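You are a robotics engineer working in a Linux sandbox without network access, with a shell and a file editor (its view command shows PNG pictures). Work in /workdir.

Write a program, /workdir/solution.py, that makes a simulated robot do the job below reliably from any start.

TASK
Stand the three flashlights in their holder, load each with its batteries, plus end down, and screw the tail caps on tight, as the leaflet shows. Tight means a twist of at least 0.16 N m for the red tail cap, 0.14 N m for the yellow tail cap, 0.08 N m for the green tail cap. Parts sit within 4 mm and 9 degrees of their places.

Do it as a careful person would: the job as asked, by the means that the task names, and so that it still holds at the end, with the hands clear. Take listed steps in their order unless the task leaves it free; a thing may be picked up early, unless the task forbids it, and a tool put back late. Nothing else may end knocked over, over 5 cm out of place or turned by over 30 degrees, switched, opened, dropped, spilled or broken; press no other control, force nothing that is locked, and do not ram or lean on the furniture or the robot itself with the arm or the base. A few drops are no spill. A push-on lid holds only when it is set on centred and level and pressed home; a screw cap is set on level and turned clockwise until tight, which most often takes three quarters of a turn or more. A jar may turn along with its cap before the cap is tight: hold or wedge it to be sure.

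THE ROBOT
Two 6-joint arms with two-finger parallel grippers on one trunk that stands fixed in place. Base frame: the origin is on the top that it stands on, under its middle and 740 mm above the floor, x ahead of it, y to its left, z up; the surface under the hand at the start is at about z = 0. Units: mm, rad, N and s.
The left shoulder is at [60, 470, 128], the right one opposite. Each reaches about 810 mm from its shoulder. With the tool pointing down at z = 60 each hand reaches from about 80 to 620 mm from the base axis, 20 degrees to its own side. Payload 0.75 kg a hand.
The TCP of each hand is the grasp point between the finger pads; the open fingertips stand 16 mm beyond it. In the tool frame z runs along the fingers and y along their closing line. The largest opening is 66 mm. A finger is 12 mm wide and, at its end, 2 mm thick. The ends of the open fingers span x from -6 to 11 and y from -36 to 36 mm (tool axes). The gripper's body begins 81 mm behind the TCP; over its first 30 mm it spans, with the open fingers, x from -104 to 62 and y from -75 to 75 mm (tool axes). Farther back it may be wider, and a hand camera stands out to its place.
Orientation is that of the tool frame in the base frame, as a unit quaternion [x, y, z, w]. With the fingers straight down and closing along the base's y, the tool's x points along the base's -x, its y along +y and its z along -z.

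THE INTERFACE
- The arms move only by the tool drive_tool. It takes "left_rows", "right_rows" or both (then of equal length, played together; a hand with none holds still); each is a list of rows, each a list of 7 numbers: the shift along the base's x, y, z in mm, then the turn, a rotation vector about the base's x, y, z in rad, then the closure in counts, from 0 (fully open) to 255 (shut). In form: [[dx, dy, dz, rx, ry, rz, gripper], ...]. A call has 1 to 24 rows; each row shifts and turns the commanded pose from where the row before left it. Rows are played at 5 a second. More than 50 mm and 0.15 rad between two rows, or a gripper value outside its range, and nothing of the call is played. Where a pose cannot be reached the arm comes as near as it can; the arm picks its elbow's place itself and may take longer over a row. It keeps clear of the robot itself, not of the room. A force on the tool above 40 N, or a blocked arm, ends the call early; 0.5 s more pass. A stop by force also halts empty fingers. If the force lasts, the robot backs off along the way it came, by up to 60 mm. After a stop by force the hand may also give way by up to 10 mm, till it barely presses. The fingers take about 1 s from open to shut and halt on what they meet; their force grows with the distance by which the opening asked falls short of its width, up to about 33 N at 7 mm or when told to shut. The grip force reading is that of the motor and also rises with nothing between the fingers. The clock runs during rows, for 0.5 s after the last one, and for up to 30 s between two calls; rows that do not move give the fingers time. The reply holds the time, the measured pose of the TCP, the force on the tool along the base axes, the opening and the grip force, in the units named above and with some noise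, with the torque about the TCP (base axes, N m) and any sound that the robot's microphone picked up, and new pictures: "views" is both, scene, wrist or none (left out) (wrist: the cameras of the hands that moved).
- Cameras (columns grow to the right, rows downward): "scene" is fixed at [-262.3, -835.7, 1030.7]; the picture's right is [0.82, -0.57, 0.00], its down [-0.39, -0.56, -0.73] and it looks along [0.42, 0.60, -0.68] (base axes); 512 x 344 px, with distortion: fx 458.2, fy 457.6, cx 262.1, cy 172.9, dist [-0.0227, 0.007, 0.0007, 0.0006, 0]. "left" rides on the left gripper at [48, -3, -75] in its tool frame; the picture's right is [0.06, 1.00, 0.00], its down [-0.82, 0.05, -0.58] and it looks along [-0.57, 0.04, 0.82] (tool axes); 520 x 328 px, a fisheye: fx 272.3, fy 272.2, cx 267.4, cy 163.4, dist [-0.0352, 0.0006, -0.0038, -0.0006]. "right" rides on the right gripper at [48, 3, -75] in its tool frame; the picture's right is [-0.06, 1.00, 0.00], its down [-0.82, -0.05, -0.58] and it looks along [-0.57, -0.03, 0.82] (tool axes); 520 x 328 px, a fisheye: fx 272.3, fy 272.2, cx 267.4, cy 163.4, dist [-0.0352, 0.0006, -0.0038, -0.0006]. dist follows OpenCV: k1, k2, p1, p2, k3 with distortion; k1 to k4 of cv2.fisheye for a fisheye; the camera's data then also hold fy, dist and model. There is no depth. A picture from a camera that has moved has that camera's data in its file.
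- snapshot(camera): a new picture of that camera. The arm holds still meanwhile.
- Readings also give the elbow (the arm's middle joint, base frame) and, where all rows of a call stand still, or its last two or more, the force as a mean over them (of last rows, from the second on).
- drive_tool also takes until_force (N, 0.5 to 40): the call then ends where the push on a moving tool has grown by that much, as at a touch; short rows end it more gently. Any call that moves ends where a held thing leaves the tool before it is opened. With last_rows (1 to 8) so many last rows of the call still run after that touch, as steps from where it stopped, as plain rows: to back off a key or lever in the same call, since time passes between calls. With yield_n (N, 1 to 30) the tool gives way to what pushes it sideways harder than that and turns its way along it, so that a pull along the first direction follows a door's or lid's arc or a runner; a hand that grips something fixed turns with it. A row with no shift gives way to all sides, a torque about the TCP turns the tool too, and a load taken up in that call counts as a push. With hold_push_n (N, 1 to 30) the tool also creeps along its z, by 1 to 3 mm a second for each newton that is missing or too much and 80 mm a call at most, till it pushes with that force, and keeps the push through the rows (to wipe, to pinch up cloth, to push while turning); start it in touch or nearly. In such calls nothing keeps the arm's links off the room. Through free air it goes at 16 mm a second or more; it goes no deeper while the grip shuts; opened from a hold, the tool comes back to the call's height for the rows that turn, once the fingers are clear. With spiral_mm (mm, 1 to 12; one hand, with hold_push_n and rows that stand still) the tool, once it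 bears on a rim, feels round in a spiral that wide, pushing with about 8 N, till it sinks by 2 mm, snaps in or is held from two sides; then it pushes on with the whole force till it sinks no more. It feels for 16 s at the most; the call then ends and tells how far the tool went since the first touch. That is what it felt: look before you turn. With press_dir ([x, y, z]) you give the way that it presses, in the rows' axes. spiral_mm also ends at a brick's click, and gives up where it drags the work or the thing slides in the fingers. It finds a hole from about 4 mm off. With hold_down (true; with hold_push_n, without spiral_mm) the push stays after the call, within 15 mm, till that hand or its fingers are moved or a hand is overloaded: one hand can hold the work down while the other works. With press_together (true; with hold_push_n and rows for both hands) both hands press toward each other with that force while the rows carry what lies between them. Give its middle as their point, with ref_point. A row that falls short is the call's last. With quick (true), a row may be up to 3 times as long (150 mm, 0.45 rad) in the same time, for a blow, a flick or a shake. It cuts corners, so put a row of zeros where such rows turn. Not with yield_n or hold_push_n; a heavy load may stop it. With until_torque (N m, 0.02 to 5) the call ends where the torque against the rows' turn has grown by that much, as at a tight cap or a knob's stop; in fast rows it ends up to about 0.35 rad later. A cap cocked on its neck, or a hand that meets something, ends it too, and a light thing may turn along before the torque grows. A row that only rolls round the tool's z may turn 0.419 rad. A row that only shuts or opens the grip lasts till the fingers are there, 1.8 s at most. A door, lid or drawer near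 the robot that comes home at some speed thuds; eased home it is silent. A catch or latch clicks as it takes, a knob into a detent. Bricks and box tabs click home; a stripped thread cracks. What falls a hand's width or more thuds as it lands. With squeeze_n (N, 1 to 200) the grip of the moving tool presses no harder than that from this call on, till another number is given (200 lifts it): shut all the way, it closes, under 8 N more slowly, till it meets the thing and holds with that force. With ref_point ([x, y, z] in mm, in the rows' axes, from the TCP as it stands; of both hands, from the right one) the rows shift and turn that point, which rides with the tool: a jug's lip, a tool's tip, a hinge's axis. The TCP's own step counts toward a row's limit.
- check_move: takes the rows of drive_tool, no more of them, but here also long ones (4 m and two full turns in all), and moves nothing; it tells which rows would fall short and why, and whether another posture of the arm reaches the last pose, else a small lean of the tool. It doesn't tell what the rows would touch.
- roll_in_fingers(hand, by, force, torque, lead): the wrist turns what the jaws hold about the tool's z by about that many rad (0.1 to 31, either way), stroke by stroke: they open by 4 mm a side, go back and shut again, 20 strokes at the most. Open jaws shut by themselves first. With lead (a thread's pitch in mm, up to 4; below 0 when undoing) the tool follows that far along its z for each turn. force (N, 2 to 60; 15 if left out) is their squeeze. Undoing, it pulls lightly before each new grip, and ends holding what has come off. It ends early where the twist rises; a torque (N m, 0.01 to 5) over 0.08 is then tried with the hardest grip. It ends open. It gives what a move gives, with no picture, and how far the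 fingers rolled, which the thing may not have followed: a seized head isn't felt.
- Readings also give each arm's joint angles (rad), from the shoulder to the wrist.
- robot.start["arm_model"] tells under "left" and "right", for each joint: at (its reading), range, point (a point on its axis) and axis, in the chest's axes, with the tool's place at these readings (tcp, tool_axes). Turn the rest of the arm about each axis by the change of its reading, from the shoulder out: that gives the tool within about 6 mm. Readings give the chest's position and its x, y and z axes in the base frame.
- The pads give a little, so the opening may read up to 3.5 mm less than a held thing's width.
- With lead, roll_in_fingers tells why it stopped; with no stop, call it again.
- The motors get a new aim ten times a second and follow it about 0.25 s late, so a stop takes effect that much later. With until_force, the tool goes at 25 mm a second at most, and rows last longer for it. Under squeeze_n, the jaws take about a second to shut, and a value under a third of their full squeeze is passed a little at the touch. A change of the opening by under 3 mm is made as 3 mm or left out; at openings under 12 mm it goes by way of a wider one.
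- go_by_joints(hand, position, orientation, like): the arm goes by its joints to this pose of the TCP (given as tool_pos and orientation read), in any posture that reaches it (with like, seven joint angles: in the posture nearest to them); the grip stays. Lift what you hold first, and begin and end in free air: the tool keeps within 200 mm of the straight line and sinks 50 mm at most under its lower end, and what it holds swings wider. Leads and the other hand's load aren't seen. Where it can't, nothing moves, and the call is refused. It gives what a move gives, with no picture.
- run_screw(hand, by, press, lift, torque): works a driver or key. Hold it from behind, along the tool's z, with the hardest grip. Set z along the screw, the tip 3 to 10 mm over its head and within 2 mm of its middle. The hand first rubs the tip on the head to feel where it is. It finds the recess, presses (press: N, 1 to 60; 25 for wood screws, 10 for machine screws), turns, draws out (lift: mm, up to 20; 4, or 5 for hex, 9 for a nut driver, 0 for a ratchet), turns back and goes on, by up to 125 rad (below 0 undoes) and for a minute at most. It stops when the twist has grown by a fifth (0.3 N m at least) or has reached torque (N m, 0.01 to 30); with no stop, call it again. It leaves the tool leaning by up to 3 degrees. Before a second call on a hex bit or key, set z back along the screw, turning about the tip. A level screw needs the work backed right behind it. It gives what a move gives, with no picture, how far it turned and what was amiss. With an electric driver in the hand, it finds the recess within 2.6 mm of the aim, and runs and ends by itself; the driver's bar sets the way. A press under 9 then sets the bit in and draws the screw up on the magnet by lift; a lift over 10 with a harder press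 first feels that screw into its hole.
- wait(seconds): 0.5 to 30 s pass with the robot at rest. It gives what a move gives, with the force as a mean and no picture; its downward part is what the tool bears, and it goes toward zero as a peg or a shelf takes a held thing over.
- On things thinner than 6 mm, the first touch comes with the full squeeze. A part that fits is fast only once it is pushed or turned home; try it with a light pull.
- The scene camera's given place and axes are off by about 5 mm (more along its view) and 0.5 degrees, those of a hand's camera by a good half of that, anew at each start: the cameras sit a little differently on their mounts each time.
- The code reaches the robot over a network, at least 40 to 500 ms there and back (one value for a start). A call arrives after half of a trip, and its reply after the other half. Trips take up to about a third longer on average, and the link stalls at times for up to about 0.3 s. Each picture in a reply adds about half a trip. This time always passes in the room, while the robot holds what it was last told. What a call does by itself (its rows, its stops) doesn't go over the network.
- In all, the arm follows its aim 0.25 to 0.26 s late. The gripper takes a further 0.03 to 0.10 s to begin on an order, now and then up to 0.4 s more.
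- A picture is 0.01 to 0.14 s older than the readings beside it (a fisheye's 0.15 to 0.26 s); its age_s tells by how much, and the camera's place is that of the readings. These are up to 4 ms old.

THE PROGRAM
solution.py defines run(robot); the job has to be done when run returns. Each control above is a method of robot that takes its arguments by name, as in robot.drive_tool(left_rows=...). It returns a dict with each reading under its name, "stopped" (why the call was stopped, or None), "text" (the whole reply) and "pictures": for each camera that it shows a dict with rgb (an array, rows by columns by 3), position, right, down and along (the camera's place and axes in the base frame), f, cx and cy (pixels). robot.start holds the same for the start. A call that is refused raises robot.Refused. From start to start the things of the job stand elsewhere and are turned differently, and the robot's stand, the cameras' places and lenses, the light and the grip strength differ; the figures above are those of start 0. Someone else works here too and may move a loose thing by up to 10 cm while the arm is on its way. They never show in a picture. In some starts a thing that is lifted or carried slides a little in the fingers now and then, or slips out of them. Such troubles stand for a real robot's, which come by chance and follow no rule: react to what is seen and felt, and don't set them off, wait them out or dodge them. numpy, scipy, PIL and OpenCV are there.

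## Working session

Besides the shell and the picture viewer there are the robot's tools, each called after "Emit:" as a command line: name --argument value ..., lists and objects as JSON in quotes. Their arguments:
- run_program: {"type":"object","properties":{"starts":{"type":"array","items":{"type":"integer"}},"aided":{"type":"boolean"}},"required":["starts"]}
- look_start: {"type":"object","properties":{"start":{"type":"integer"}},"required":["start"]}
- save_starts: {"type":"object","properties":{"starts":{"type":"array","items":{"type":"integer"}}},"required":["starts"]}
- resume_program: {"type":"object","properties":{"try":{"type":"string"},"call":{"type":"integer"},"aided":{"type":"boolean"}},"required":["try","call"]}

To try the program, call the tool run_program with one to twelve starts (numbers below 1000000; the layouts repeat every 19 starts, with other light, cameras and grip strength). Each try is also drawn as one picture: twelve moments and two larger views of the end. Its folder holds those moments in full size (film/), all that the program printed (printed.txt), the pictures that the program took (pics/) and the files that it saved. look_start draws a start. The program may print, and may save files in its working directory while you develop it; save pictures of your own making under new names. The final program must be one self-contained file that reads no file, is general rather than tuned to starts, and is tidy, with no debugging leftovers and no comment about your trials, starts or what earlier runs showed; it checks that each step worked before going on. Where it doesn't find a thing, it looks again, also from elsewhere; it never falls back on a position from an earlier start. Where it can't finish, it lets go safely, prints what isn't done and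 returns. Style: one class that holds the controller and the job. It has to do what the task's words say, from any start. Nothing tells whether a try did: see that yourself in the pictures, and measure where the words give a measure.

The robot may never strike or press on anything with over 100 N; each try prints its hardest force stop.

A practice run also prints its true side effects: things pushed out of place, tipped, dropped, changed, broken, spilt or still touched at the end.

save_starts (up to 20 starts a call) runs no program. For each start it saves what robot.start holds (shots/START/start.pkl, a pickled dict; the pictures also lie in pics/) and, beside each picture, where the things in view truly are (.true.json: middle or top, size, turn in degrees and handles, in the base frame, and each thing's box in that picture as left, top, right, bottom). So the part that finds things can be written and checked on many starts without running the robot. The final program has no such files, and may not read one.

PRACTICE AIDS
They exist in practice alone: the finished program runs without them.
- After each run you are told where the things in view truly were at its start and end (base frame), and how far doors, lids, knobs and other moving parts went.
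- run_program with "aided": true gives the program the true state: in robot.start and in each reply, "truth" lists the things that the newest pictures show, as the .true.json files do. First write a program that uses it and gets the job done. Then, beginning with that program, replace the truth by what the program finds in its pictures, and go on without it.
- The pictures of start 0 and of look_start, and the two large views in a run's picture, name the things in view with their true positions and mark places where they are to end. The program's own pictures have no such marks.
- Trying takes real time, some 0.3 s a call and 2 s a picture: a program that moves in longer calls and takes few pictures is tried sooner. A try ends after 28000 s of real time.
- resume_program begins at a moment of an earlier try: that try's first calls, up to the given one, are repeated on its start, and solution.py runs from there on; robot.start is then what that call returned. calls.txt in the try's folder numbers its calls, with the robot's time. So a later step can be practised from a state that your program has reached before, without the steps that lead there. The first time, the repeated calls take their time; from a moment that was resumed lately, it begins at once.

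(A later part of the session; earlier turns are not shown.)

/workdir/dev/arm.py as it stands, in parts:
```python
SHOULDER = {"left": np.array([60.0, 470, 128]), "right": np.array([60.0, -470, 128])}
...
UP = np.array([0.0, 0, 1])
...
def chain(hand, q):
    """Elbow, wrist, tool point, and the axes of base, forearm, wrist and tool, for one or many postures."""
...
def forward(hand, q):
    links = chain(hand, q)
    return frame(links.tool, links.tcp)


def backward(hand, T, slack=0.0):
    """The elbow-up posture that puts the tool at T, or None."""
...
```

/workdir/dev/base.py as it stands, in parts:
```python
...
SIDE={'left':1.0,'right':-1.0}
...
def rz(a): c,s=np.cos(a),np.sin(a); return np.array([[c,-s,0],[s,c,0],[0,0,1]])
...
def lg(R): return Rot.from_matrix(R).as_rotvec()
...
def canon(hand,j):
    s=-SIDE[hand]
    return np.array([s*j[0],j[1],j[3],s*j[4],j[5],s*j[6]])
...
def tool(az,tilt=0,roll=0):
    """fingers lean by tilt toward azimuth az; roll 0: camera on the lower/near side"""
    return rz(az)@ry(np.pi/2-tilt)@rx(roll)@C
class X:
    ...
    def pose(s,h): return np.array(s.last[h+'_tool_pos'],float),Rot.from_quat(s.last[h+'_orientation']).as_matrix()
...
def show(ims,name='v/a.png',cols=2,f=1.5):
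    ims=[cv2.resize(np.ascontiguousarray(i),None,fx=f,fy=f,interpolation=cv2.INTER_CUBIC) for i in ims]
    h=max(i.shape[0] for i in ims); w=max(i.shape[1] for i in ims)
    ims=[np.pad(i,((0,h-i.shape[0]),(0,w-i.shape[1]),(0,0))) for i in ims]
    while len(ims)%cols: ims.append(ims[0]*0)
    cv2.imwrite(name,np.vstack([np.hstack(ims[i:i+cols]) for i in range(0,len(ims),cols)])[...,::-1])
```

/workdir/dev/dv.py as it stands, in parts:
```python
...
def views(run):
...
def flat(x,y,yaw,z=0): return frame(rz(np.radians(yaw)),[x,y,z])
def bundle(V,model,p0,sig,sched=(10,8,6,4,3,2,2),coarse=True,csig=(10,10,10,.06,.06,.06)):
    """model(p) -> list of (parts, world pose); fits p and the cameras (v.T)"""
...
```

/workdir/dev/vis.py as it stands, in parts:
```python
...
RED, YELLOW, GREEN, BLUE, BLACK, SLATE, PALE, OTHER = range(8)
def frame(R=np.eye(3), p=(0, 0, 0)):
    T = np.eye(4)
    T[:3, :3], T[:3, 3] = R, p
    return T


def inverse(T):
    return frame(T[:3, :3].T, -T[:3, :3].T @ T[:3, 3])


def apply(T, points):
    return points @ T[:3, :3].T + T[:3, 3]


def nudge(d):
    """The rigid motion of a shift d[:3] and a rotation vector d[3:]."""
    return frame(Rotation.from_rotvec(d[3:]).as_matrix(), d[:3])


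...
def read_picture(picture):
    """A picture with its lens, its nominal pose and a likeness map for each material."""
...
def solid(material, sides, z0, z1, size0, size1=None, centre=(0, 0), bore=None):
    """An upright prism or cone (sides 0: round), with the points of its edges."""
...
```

```bash
cd /workdir; python3 - <<'E'
import sys; sys.path.insert(0,'/workdir/dev')
from dv import *
V=views('007_start8')
print([[t['centre'][:2] for t in v.truth if 'holder' in t['name']] for v in V if v.tag=='cal'][:8])
L=pickle.load(open('runs/007_start8/log.pkl','rb'))
for n,k,r in L[1:12]: print(n,r.get('time'),r.get('left_tool_pos'),r.get('right_tool_pos'),[t['centre'] for t in r.get('truth',[]) if 'holder' in t['name']])
V=views('007_start5')
for h in ('left','right'):
  print(h,Rot.from_quat(pickle.load(open('shots/5/start.pkl','rb'))[h+'_orientation']).as_matrix()[:,2])
  for v in V:
    if v.hand!=h or v.tag!='cal': continue
    p,R=v.cmd; pm=np.array(v.last[h+'_tool_pos']); Rm=Rot.from_quat(v.last[h+'_orientation']).as_matrix()
    print(v.q,(pm-p).round(1),'world',(lg(Rm@R.T)*1000).round(),'tool',(lg(R.T@Rm)*1000).round())
E
```

```text
[[[280.0, -137.0]], [[280.0, -137.0]], [[280.0, -137.0]], [[280.0, -137.0]], [[280.0, -137.0]], [[280.0, -137.0]], [[280.0, -137.0]], [[280.0, -137.0]]]
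drive_tool 0.9 [395.6, 470.0, 239.2] [265.8, -323.7, 341.4] [[280.0, -137.0, 14.0]]
drive_tool 1.8 [395.8, 469.9, 240.7] [264.2, -325.0, 378.9] [[280.0, -137.0, 14.0]]
drive_tool 3.8 [305.0, 470.4, 326.4] [264.2, -324.7, 380.4] [[280.0, -137.0, 14.0]]
drive_tool 6.0 [305.1, 470.4, 327.3] [303.4, -471.9, 328.2] [[280.0, -137.0, 14.0]]
drive_tool 10.8 [208.7, -46.7, 192.8] [302.9, -472.1, 327.7] [[280.0, -137.0, 14.0]]
snapshot None None None [[280.0, -137.0, 14.0]]
drive_tool 15.6 [319.1, -56.3, 189.6] [302.5, -472.0, 327.6] [[280.0, -137.0, 14.0]]
snapshot None None None [[280.0, -137.0, 14.0]]
drive_tool 21.4 [264.3, -47.5, 86.2] [302.1, -472.1, 327.6] [[280.0, -137.0, 14.0]]
snapshot None None None [[280.0, -137.0, 14.0]]
drive_tool 24.5 [276.1, -104.2, 110.8] [301.9, -472.2, 327.5] [[280.0, -137.0, 14.0]]
left [-0.01  0.01 -1.  ]
[-0.87  0.59  1.07 -0.37  1.47  1.36] [3.4 3.5 3.7] world [14. 27. -1.] tool [ 29.  -5. -10.]
[-1.14  0.59  0.86  0.07  1.51  2.31] [  1.9  -0.2 -14.1] world [58. 27.  6.] tool [ 48. -43.  -1.]
[-0.56 -0.03  2.23 -1.07  0.81  1.72] [-2.   0.2 -3.8] world [  9.  32. -21.] tool [36. 10. -9.]
[-0.81  0.55  0.94 -0.43  1.59 -2.47] [0.8 1.5 1.7] world [28. -4.  0.] tool [  7. -26.  -7.]
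[-0.95  0.54  1.13 -0.28  1.35  1.07] [1.7 1.1 4.8] world [-2. 25.  0.] tool [ 21. -11.  -6.]
[-0.99  0.57  1.05 -0.12  1.5   1.66] [  1.8   0.8 -16.8] world [50. 50.  5.] tool [ 66. -19. -13.]
[-1.05  0.62  0.72 -0.04  1.81  0.65] [1.4 0.2 0.1] world [ 5. 30.  1.] tool [30.  1. -1.]
[-1.06  0.78  0.61 -0.09  1.64  2.82] [2.9 1.5 1.9] world [38.  5.  6.] tool [ 24. -29.  -8.]
[-0.96  0.91  0.25 -0.19  1.96  1.76] [-1.7 -0.6  0.5] world [25. 26. -8.] tool [ 33. -16.   2.]
[-0.99  0.61  1.09 -0.21  1.37  1.39] [  1.9   1.2 -18. ] world [41. 46. -5.] tool [61. -2. -8.]
[-1.04  0.59  0.84 -0.03  1.72  0.95] [0.9 2.1 0.7] world [ 4. 27.  1.] tool [26. -8. -2.]
[-1.    0.71  0.82 -0.2   1.66 -1.38] [0.3 2.9 0.8] world [ 15. -14.   1.] tool [ -9. -18.  -3.]
[-0.94  0.79  0.58 -0.24  1.81  1.21] [-0.5 -0.3 -0.2] world [13. 34.  1.] tool [34. -9. -8.]
[-1.05  0.7   0.84 -0.13  1.64 -0.73] [  1.4   0.1 -18. ] world [24. 15.  4.] tool [-17.  22.  -8.]
[-0.95  0.7   0.81 -0.27  1.59  1.24] [-1.8  0.7 -2.4] world [18. 29. -3.] tool [34. -3. -6.]
[-1.12  0.94  0.24  0.01  1.98 -2.7 ] [ 1.  -0.7 -0.8] world [32. -6. -9.] tool [  6. -32.   8.]
[-1.    0.78  0.41 -0.07  1.97  1.41] [-0.4 -1.  -1.6] world [17. 33.  1.] tool [ 35. -14.  -3.]
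[-0.9   0.18  1.54 -0.24  1.22  0.82] [  0.7  -2.9 -10.6] world [ 25.  40. -15.] tool [45. 21.  2.]
[-0.73  0.4   1.18 -0.38  1.5   1.87] [-0.9  1.   1.2] world [17. 28. -8.] tool [ 30. -15.  -5.]
[-1.04  0.41  1.16 -0.05  1.36  2.18] [  0.5   2.4 -10.3] world [53. 34.  5.] tool [ 51. -37.  -9.]
[-1.02  0.76  0.71 -0.12  1.74  1.1 ] [-1.5  0.7 -0.6] world [ 9. 26. -4.] tool [27. -6.  2.]
[-0.82  0.66  0.81 -0.37  1.73  0.94] [  1.8  -2.7 -16.7] world [24. 48. -2.] tool [ 50.  11. -14.]
[-0.92  0.79  0.73 -0.31  1.71  1.54] [-1.1  1.6 -1.6] world [20. 36.  5.] tool [ 35. -17. -15.]
[-1.    0.15  1.68 -0.15  0.86  2.08] [  1.6  -0.1 -11.3] world [53. 44. -2.] tool [ 59. -35. -10.]
[-1.05  0.68  0.84 -0.04  1.66  1.65] [-0.3  0.9  1. ] world [23. 29. -3.] tool [ 33. -16.   2.]
[-0.81  0.51  1.08 -0.5   1.55 -0.13] [  1.5  -1.8 -17. ] world [19. 26.  4.] tool [  2.  27. -18.]
right [-0.01 -0.01 -1.  ]
[ 0.63 -0.03  1.95  0.57  1.03 -1.14] [-0.3 -1.9  6.7] world [ 8. 16.  4.] tool [-17.  -7.   4.]
[0.97 0.59 1.01 0.14 1.69 1.27] [-0.9 -3.2  2.3] world [ 4. -5. -0.] tool [-6. -3. -1.]
[ 1.73  0.15  1.94 -0.89  1.14  1.77] [ 0.4 -1.5 -2.1] world [-8. -0.  5.] tool [ 2.  2. -9.]
[ 0.92  0.55  1.12  0.17  1.57 -2.05] [-4.  -2.6  1.6] world [-33.  22.   1.] tool [-36. -15.   6.]
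[ 1.01  0.38  1.46  0.11  1.2  -0.39] [  0.5  -1.3 -11.2] world [-27.  39.   4.] tool [-33.  35.   2.]
[ 1.05  0.47  1.11  0.    1.5  -1.32] [-0.5 -2.6  2.1] world [-19.  29.  -5.] tool [-34.  -7.   6.]
[ 0.82  0.71  0.78  0.26  1.88 -1.94] [-1.8 -1.9  3.1] world [-26.  26.   3.] tool [-33. -16.   6.]
[1.06 0.3  1.27 0.08 1.48 0.67] [  2.    1.3 -10.9] world [-15.  14.  -3.] tool [ 8. 18.  5.]
[ 0.84  0.04  1.73  0.27  1.16 -0.82] [ 0.2  0.7 -6.2] world [-20.  44.   7.] tool [-44.  20.   9.]
[0.84 0.34 1.37 0.34 1.42 0.73] [-0.7 -3.6  3. ] world [ 4. -6. -3.] tool [-4. -6.  0.]
[ 0.93  0.3   1.61  0.35  1.   -0.28] [  0.3  -1.9 -10.3] world [-19.  35.  -4.] tool [-18.  31.  18.]
[ 0.99  0.46  0.97  0.05  1.7  -0.98] [-0.2 -3.1  1.9] world [-8. 29. -7.] tool [-29.  -4.   9.]
[ 1.    0.63  0.81  0.02  1.76 -2.39] [ 0.7 -2.2  1.8] world [-35.  15.  -6.] tool [-30. -23.   7.]
[ 1.03  0.56  0.96 -0.02  1.67 -2.85] [  2.1   0.9 -14.6] world [-66.  25.  -8.] tool [-31. -63.   8.]
[ 1.4   0.04  2.11 -0.85  0.6   1.03] [ 0.5 -3.  -6.3] world [-18.  12.   6.] tool [-5. 20. -9.]
[1.03 0.66 0.7  0.09 1.95 0.76] [-1.7 -0.6  2.7] world [ 5.  1. -2.] tool [-5. -1.  2.]
[ 0.84  0.08  2.12  0.92  0.55 -1.06] [-1.5 -0.5 -5.8] world [-13.  34.  11.] tool [-26.  25.  14.]
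[ 1.46 -0.05  1.93 -0.71  0.92 -1.8 ] [ 1.  -2.6 -9. ] world [-58.  20. -17.] tool [-45. -44. -13.]
[ 0.89  0.65  1.01  0.29  1.64 -1.09] [-1.6 -2.4  2. ] world [-11.  27.   4.] tool [-29.   0.   2.]
[ 1.19 -0.1   2.05 -0.36  0.65 -1.69] [ 1.2 -1.4 -4.7] world [-44.  31. -12.] tool [-49. -25.   5.]
[ 1.03  0.34  1.41  0.01  1.36 -0.68] [-2.2 -2.5  2.3] world [-5. 23.  6.] tool [-24.   2.  -5.]
[ 0.97 -0.3   2.25  0.48  0.53  1.31] [ 0.2  1.2 -1.4] world [-20.  -0.  -2.] tool [ 15. -13.  -2.]
[ 0.89  0.56  1.02  0.24  1.61 -1.41] [-1.1 -1.   1.6] world [-17.  31.  -3.] tool [-33.  -8.   9.]
[0.95 0.14 1.88 0.41 0.67 1.92] [ 1.1 -2.  -8.6] world [-38.  -1.  -5.] tool [ 11. -37.   1.]
[ 0.77 -0.14  2.16  0.56  0.73 -0.83] [ 0.1  0.1 -1.3] world [-6. 30.  6.] tool [-25.  15.  11.]
[ 1.03  0.59  0.97  0.02  1.62 -1.81] [ 0.9 -2.5  1.4] world [-27.  24. -10.] tool [-33. -15.  10.]
```

```bash
cd /workdir; cat > dev/c1.py <<'E'
import sys; sys.path.insert(0,'/workdir/dev')
from dv import *
def hmodel(p):
    z0,z1,zc,ch,y,wall,sx,sy=p[:8]
    parts=[solid(SLATE,4,z0,z1,(130+sx,50+sy))]
    for i,m in enumerate((RED,YELLOW,GREEN)):
        x,b=p[8+2*i:10+2*i]
        parts+=[solid(m,6,z1,28-zc,b+wall,centre=(x,y),bore=(b,b)),solid(m,6,28-zc,28,b+wall,centre=(x,y),bore=(b,b+ch))]
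    return parts
p0=[2.7,9.7,1.6,1.7,4.5,3.9,0,0, -85,26.9,5.5,22.8,88.5,15.6]
if __name__=='__main__':
  out={}
  for s in (8,5,10):
    V=[v for v in views(f'007_start{s}') if v.tag=='cal']
    pos=[tuple([*t['centre'][:2],t['yaw']]) for v in V for t in v.truth if 'holder' in t['name']]
    print([(i,a) for i,a in enumerate(pos) if i==0 or a!=pos[i-1]],len(pos))
    for hp in set(pos):
        W=[v for v,a in zip(V,pos) if a==hp]; H=flat(*hp); M=[(hmodel(p0),H)]
        for v in W: bundle.__defaults__; 
        import io,contextlib
        with contextlib.redirect_stdout(io.StringIO()):
            for v in W: bundle([v],lambda _:M,[],[],sched=(10,8,6,4,3,2))
        good=[v for v in W if v.obs and np.mean((v.obs[0][3]>0.2)&(np.abs(v.obs[0][2])<0.8))>0.6]
        print(len(W),len(good))
        p,sg=bundle(good,lambda p:[(hmodel(p),H)],p0,[3,3,2,.3,3,3,.2,.2]+[3]*6,sched=(2,2),coarse=False); print(p)
        for v in good: out.setdefault((s,v.hand),[]).append((v.q,v.pose,v.T,hp,v.last))
  pickle.dump(out,open('dev/cal.pkl','wb'))
E
python3 dev/c1.py
```

```text
[(0, (280.0, -137.0, -153.0)), (15, (281.0, -65.0, -156.0))] 52
15 15
n 5231 good 4878 mad 0.151
[  3.09   9.63   1.92   1.49   4.75   3.95   0.04  -0.27 -85.72  26.84   4.97  22.89  88.67  15.83]
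37 32
n 10438 good 9270 mad 0.196
[  1.16   9.62   1.76   1.49   4.28   3.96  -0.07  -0.04 -85.75  26.91   4.96  22.9   88.54  15.87]
[(0, (300.0, -25.0, -90.0))] 52
52 52
n 20206 good 18958 mad 0.185
[  2.14   9.74   1.47   1.25   3.98   3.99  -0.1    0.06 -85.4   26.84   5.02  22.85  88.52  15.84]
[(0, (222.0, -60.0, -2.0))] 52
52 52
n 18563 good 17213 mad 0.181
[  2.41   9.65   1.83   1.43   3.95   3.99  -0.03   0.03 -85.85  26.84   4.69  22.84  88.25  15.81]
```

```bash
cd /workdir; cat > dev/c2.py <<'E'
import sys; sys.path.insert(0,'/workdir/dev')
from dv import *
from scipy.sparse.csgraph import dijkstra
exec(open('/workdir/dev/arm.py').read())
D=pickle.load(open('/workdir/dev/cal.pkl','rb'))
def mean_frame(Ts): return frame(Rot.from_matrix([T[:3,:3] for T in Ts]).mean().as_matrix(),np.mean([T[:3,3] for T in Ts],0))
def rd(l,h): return frame(Rot.from_quat(l[h+'_orientation']).as_matrix(),l[h+'_tool_pos'])
def d6(A,B): return np.concatenate([A[:3,3]-B[:3,3],lg(A[:3,:3]@B[:3,:3].T)])
def jac(h,q):
    L=chain(h,q); y=L.base[:,1]
    ax=np.array([UP,y,y,L.forearm[:,0],L.forearm[:,1],L.tool[:,2]]); pt=np.array([SHOULDER[h],SHOULDER[h],L.elbow,L.wrist,L.wrist,L.wrist])
    return ax,pt,L
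def torque(h,q):
    ax,pt,L=jac(h,q)
    ms=[(0.8,SHOULDER[h]+0.65*(L.elbow-SHOULDER[h]),1),(0.75,(L.elbow+L.wrist)/2+0.1*(L.wrist-L.elbow),2),(0.15,L.wrist+45*L.tool[:,2],4),(0.6,L.tcp+L.tool@[-24,0,-100],5)]
    return np.array([sum(m*9.81e-3*np.cross(c-pt[j],-UP)@ax[j] for m,c,k in ms if k>=j) for j in range(6)])
if __name__=='__main__':
  for (s,h),rows in D.items():
    CT=mean_frame([inverse(rd(l,h))@P for q,P,T,hp,l in rows])
    if s==8: print(h,CT[:3].round(4).tolist(), np.std([d6(inverse(rd(l,h))@P,CT) for q,P,T,hp,l in rows],0)*[1,1,1,1e3,1e3,1e3])
    Q=[backward(h,P@inverse(CT),0.5) for q,P,T,hp,l in rows]; tq=[torque(h,q) for q in Q]
    hps=sorted(set(r[3] for r in rows))
    for name,use in (('offs',0),('sag',1),('sag+sign',2)):
        def pred(x,i):
            q=Q[i]+x[:6]+(use>0)*x[12:18]*tq[i]+(use>1)*x[18:24]*np.tanh(tq[i]/0.03)
            k=hps.index(rows[i][3]); g=x[24+3*k:27+3*k]; c=np.array([*rows[i][3][:2],0])
            G=frame(p=c+[g[0],g[1],0])@frame(rz(g[2]))@frame(p=-c)
            return G@forward(h,q)@CT@nudge(x[6:12])
        sg=np.array([.03]*6+[2.5]*3+[.005]*3+[.01,.01,.01,.05,.05,.1]+[.01]*6+[.3,.3,.005]*len(hps))
        def res(x):
            r=[]
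            for i,(q,P,T,hp,l) in enumerate(rows):
                A=pred(x,i); c=np.array([*hp[:2],15]); e=apply(A@inverse(T),c)-c
                r.append(np.concatenate([e/0.4,lg(A[:3,:3]@T[:3,:3].T)/0.003]))
            return np.concatenate([np.ravel(r),x/sg])
        o=least_squares(res,np.zeros(len(sg)),x_scale=sg,loss='soft_l1',f_scale=2); r=res(o.x)[:6*len(rows)].reshape(-1,6)*[.4,.4,.4,3,3,3]; x=o.x
        print(s,h,name,'rms',np.sqrt((r**2).mean(0)).round(1),'off',(x[:6]*1e3).round(),'cam',x[6:9].round(1),(x[9:12]*1e3).round(),'sag',(x[12:18]*1e3).round(1),(x[18:24]*1e3).round() if use>1 else '')
E
python3 dev/c2.py
```

```text
left [[0.0592, -0.8169, -0.5737, 47.6721], [0.9982, 0.0482, 0.0344, -3.2018], [-0.0004, -0.5748, 0.8183, -76.351]] [0.59 0.56 0.26 1.3  0.93 1.  ]
8 left offs rms [0.4 0.3 0.4 3.9 4.4 2.7] off [ 28.  -4.   6. -44.  30.   9.] cam [ 0.1 -0.8 -2.9] [-0.  0.  0.] sag [ 0. -0.  0.  0. -0.  0.] 
8 left sag rms [0.4 0.3 0.4 3.9 4.1 2.8] off [ 28.   2.  -1. -44.  30.   9.] cam [ 0.1 -0.5 -3.4] [ 0. -0.  0.] sag [ 0.  -0.5  1.3 -4.7 -0.5 -3.5] 
8 left sag+sign rms [0.4 0.3 0.4 3.9 4.1 2.8] off [ 28.   2.  -1. -44.  27.   9.] cam [ 0.1 -0.4 -3.5] [ 0. -0.  0.] sag [  0.   -0.5   1.3  -5.3  -0.5 -24.4] [-0.  0. -0.  0.  3.  1.]
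right [[-0.0603, -0.8166, -0.574, 48.0653], [0.9982, -0.0495, -0.0343, 2.5354], [-0.0004, -0.5751, 0.8181, -73.9018]] [0.78 0.97 0.41 1.52 1.72 0.63]
8 right offs rms [0.4 0.5 0.8 6.8 5.2 2.1] off [ -4.  -8.   9.  40. -32.  19.] cam [ 2.1 -1.6 -3.8] [-8.  2.  1.] sag [-0. -0.  0.  0.  0. -0.] 
8 right sag rms [0.5 0.4 0.8 6.  5.1 2.2] off [ -6. -19.  -1.  40. -36.  18.] cam [ 2.  -1.5 -4.1] [-8.  2.  2.] sag [ -0.    1.    5.6   5.4 -10.7 -18.8] 
8 right sag+sign rms [0.5 0.4 0.8 6.1 5.1 2.1] off [ -6. -18.  -2.  40. -36.  17.] cam [ 2.  -1.5 -4.1] [-8.  2.  2.] sag [  0.    1.1   5.8   4.8 -13.3 -10.1] [ 0. -2. -0.  0.  1. -1.]
5 left offs rms [0.2 0.4 0.5 3.5 4.1 1.4] off [  9.   3.   2. -11.  16. -43.] cam [-1.4 -1.6 -3. ] [-4. -2. -2.] sag [-0.  0. -0. -0. -0.  0.] 
5 left sag rms [0.2 0.3 0.4 3.6 4.2 1.4] off [  9.  12.   1. -10.  17. -42.] cam [-1.5 -1.3 -3.8] [-3. -2. -2.] sag [  0.   -0.7  -0.8  -5.1  -2.4 -12.4] 
5 left sag+sign rms [0.2 0.3 0.4 3.6 4.1 1.4] off [  9.  11.   1. -10.  17. -42.] cam [-1.4 -1.3 -3.8] [-3. -2. -2.] sag [ 0.  -0.7 -0.6 -3.1 -2.9 10.9] [-0.  1.  0. -1. -0. -1.]
5 right offs rms [0.2 0.3 0.3 3.1 5.7 1.3] off [-15.  -2.   1.  22.  10. -30.] cam [-1.  -0.2 -0.5] [-4.  3.  1.] sag [-0.  0.  0. -0.  0.  0.] 
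5 right sag rms [0.2 0.2 0.3 3.  5.6 1.2] off [-15.  -4.   7.  22.   9. -30.] cam [-0.9 -0.1 -0.8] [-3.  3.  1.] sag [ -0.    0.2  -1.2  -3.7  -1.5 -24.7] 
5 right sag+sign rms [0.2 0.2 0.3 2.9 5.5 1.3] off [-15.  -4.   5.  22.   9. -30.] cam [-0.9 -0.1 -0.8] [-3.  3.  1.] sag [-0.   0.2 -0.9 -1.3  0.7 -6.3] [-0. -0.  1. -1. -1. -1.]
10 left offs rms [0.5 1.3 1.5 6.3 5.9 2.5] off [ 16.   5. -14.   8.  70. -25.] cam [-2.   0.8  3. ] [-9.  1.  0.] sag [ 0. -0.  0. -0.  0. -0.] 
10 left sag rms [0.5 1.1 1.4 6.4 6.2 2.2] off [ 16.  19.  23.   8.  72. -25.] cam [-2.   0.5  3.3] [-9.  1.  0.] sag [  0.   -1.5 -11.8   1.   15.1 -30.6] 
10 left sag+sign rms [0.5 1.1 1.4 6.4 6.2 2.3] off [ 16.  17.  24.   8.  72. -25.] cam [-2.   0.5  3.3] [-9.  1.  0.] sag [ -0.   -1.5 -12.6   0.4  21.1   9.6] [ 0.  2.  2.  0. -1. -2.]
10 right offs rms [0.3 0.3 0.4 6.7 3.2 1.3] off [-27.  -4.   4.  21.  35.  13.] cam [-0.2 -3.1  2.1] [-4.  2.  2.] sag [-0.  0. -0.  0.  0.  0.] 
10 right sag rms [0.3 0.3 0.4 6.6 3.2 1.2] off [-26.   4.  -0.  21.  35.  12.] cam [-0.3 -2.7  1.4] [-2.  2.  2.] sag [ 0.  -0.5  0.2 -9.2 -6.1 -9.2] 
10 right sag+sign rms [0.3 0.3 0.4 6.6 3.2 1.2] off [-26.   3.   0.  21.  35.  12.] cam [-0.3 -2.7  1.4] [-2.  2.  2.] sag [ -0.   -0.6   0.1  -9.2  -7.2 -23.5] [ 0.  0.  0. -0.  0.  1.]
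```

```bash
cd /workdir; python3 - <<'E'
import sys; sys.path.insert(0,'/workdir/dev')
from c2 import *
for h in SIDE:
    Cs=[]
    for s in range(20):
        d=pickle.load(open(f'shots/{s}/start.pkl','rb')); Cs.append(inverse(rd(d,h))@read_picture(d['pictures'][h]).pose)
    CT=mean_frame(Cs); print(h,CT[:3].round(4).tolist(),np.std([d6(c,CT) for c in Cs],0)*[1,1,1,1e3,1e3,1e3])
V=[v for v in views('007_start5') if v.tag=='finger']
ims=[]
for i in (0,2,4,5):
    im=(255*(V[i].raw/255.)**0.55).astype(np.uint8).copy()
    for x in range(0,520,50): im[::4,x]=(255,0,0)
    for y in range(0,328,50): im[y,::4]=(255,0,0)
    ims.append(im)
show(ims,f=1.6)
E
```

```text
left [[0.0598, -0.8171, -0.5733, 47.4622], [0.9982, 0.0488, 0.0346, -2.7484], [-0.0003, -0.5744, 0.8186, -76.3273]] [0.72 0.59 0.39 1.61 1.11 1.3 ]
right [[-0.0598, -0.8166, -0.5742, 47.7063], [0.9982, -0.0488, -0.0346, 2.9382], [0.0003, -0.5752, 0.818, -73.762]] [0.79 0.84 0.28 1.12 1.18 1.37]
```

View /workdir/v/a.png

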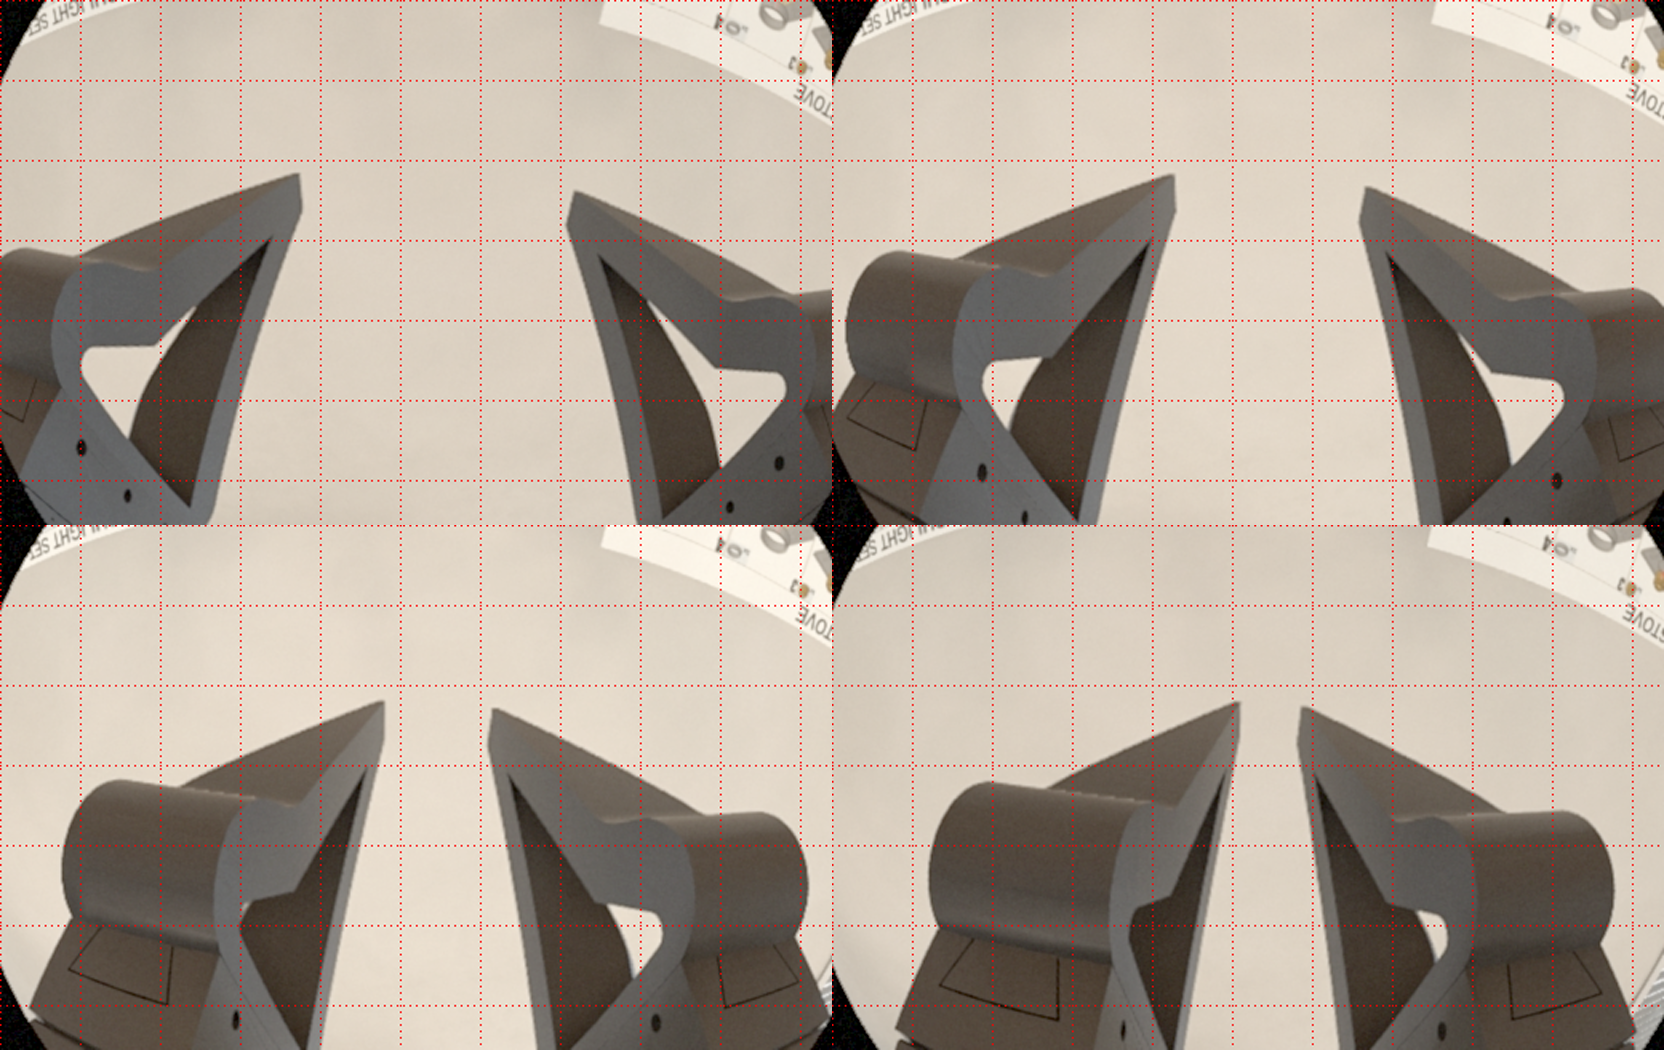

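```bash
cd /workdir; python3 - <<'E'
import sys; sys.path.insert(0,'/workdir/dev')
from c2 import *
for h in SIDE:
    Cs=[];C2=[];C3=[]
    for s in range(20):
        d=pickle.load(open(f'shots/{s}/start.pkl','rb')); P=read_picture(d['pictures'][h]).pose
        Cs.append(inverse(forward(h,canon(h,d[h+'_joint angles'])))@P); C2.append(inverse(forward(h,canon(h,d['arm_model'][h]['at'])))@P)
    for c_ in (Cs,C2):
        CT=mean_frame(c_); print(h,CT[:3].round(4).tolist(),np.std([d6(c,CT) for c in c_],0)*[1,1,1,1e3,1e3,1e3])
V=views('005_start0')
Cs=[inverse(rd(v.last,'left'))@v.pose for v in V]; CT=mean_frame(Cs); print(CT[:3,3],np.std([d6(c,CT) for c in Cs],0)*[1,1,1,1e3,1e3,1e3])
Cs=[inverse(forward('left',v.q))@v.pose for v in V]; CT=mean_frame(Cs); print(CT[:3,3],np.std([d6(c,CT) for c in Cs],0)*[1,1,1,1e3,1e3,1e3])
V=[v for v in views('007_start5') if v.tag=='finger'][:8]
for v in V: print(v.pose[:3,3],v.last['left_tool_pos'],v.q*1000)
E
```

```text
left [[0.0611, -0.8161, -0.5747, 47.5229], [0.9981, 0.0501, 0.035, -2.7019], [0.0003, -0.5758, 0.8176, -76.2781]] [0.69 0.6  0.49 1.26 1.03 1.36]
left [[0.061, -0.8163, -0.5745, 47.5935], [0.9981, 0.0499, 0.0351, -2.7011], [-0.0, -0.5755, 0.8178, -76.243]] [0.67 0.56 0.38 1.04 0.75 1.24]
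right [[-0.0602, -0.8166, -0.574, 47.6353], [0.9982, -0.0491, -0.0347, 3.0411], [0.0002, -0.5751, 0.8181, -73.6018]] [0.75 0.86 0.26 1.26 0.96 1.36]
right [[-0.0602, -0.8163, -0.5745, 47.6172], [0.9982, -0.0493, -0.0345, 3.0243], [-0.0001, -0.5756, 0.8178, -73.7408]] [0.8  0.79 0.25 1.1  0.73 1.16]
[ 46.74  -2.29 -75.91] [0.15 0.18 0.15 0.93 0.81 0.87]
[ 46.71  -2.29 -75.91] [0.27 0.32 0.24 0.77 1.07 0.89]
[371.2 467.6 374. ] [456.3, 468.4, 397.2] [  10. -506. 1962.  -73.  403.   72.]
[371.2 468.5 374. ] [456.1, 469.3, 397.0] [  16. -506. 1963.  -91.  403.   89.]
[371.1 468.5 374. ] [455.9, 469.2, 397.0] [  16. -508. 1963.  -93.  403.   93.]
[370.8 468.8 373.6] [455.5, 470.1, 396.9] [  10. -508. 1963.  -56.  403.   56.]
[371.1 468.1 373.4] [456.0, 468.5, 397.5] [  16. -508. 1967.  -96.  394.   96.]
[371.  469.  373.4] [455.7, 470.4, 396.9] [  12. -510. 1969.  -63.  394.   65.]
[370.8 468.8 373.4] [455.5, 470.2, 397.0] [  12. -510. 1969.  -65.  394.   65.]
[370.6 469.1 373.5] [455.2, 470.5, 397.1] [  14. -511. 1969.  -70.  394.   72.]
```

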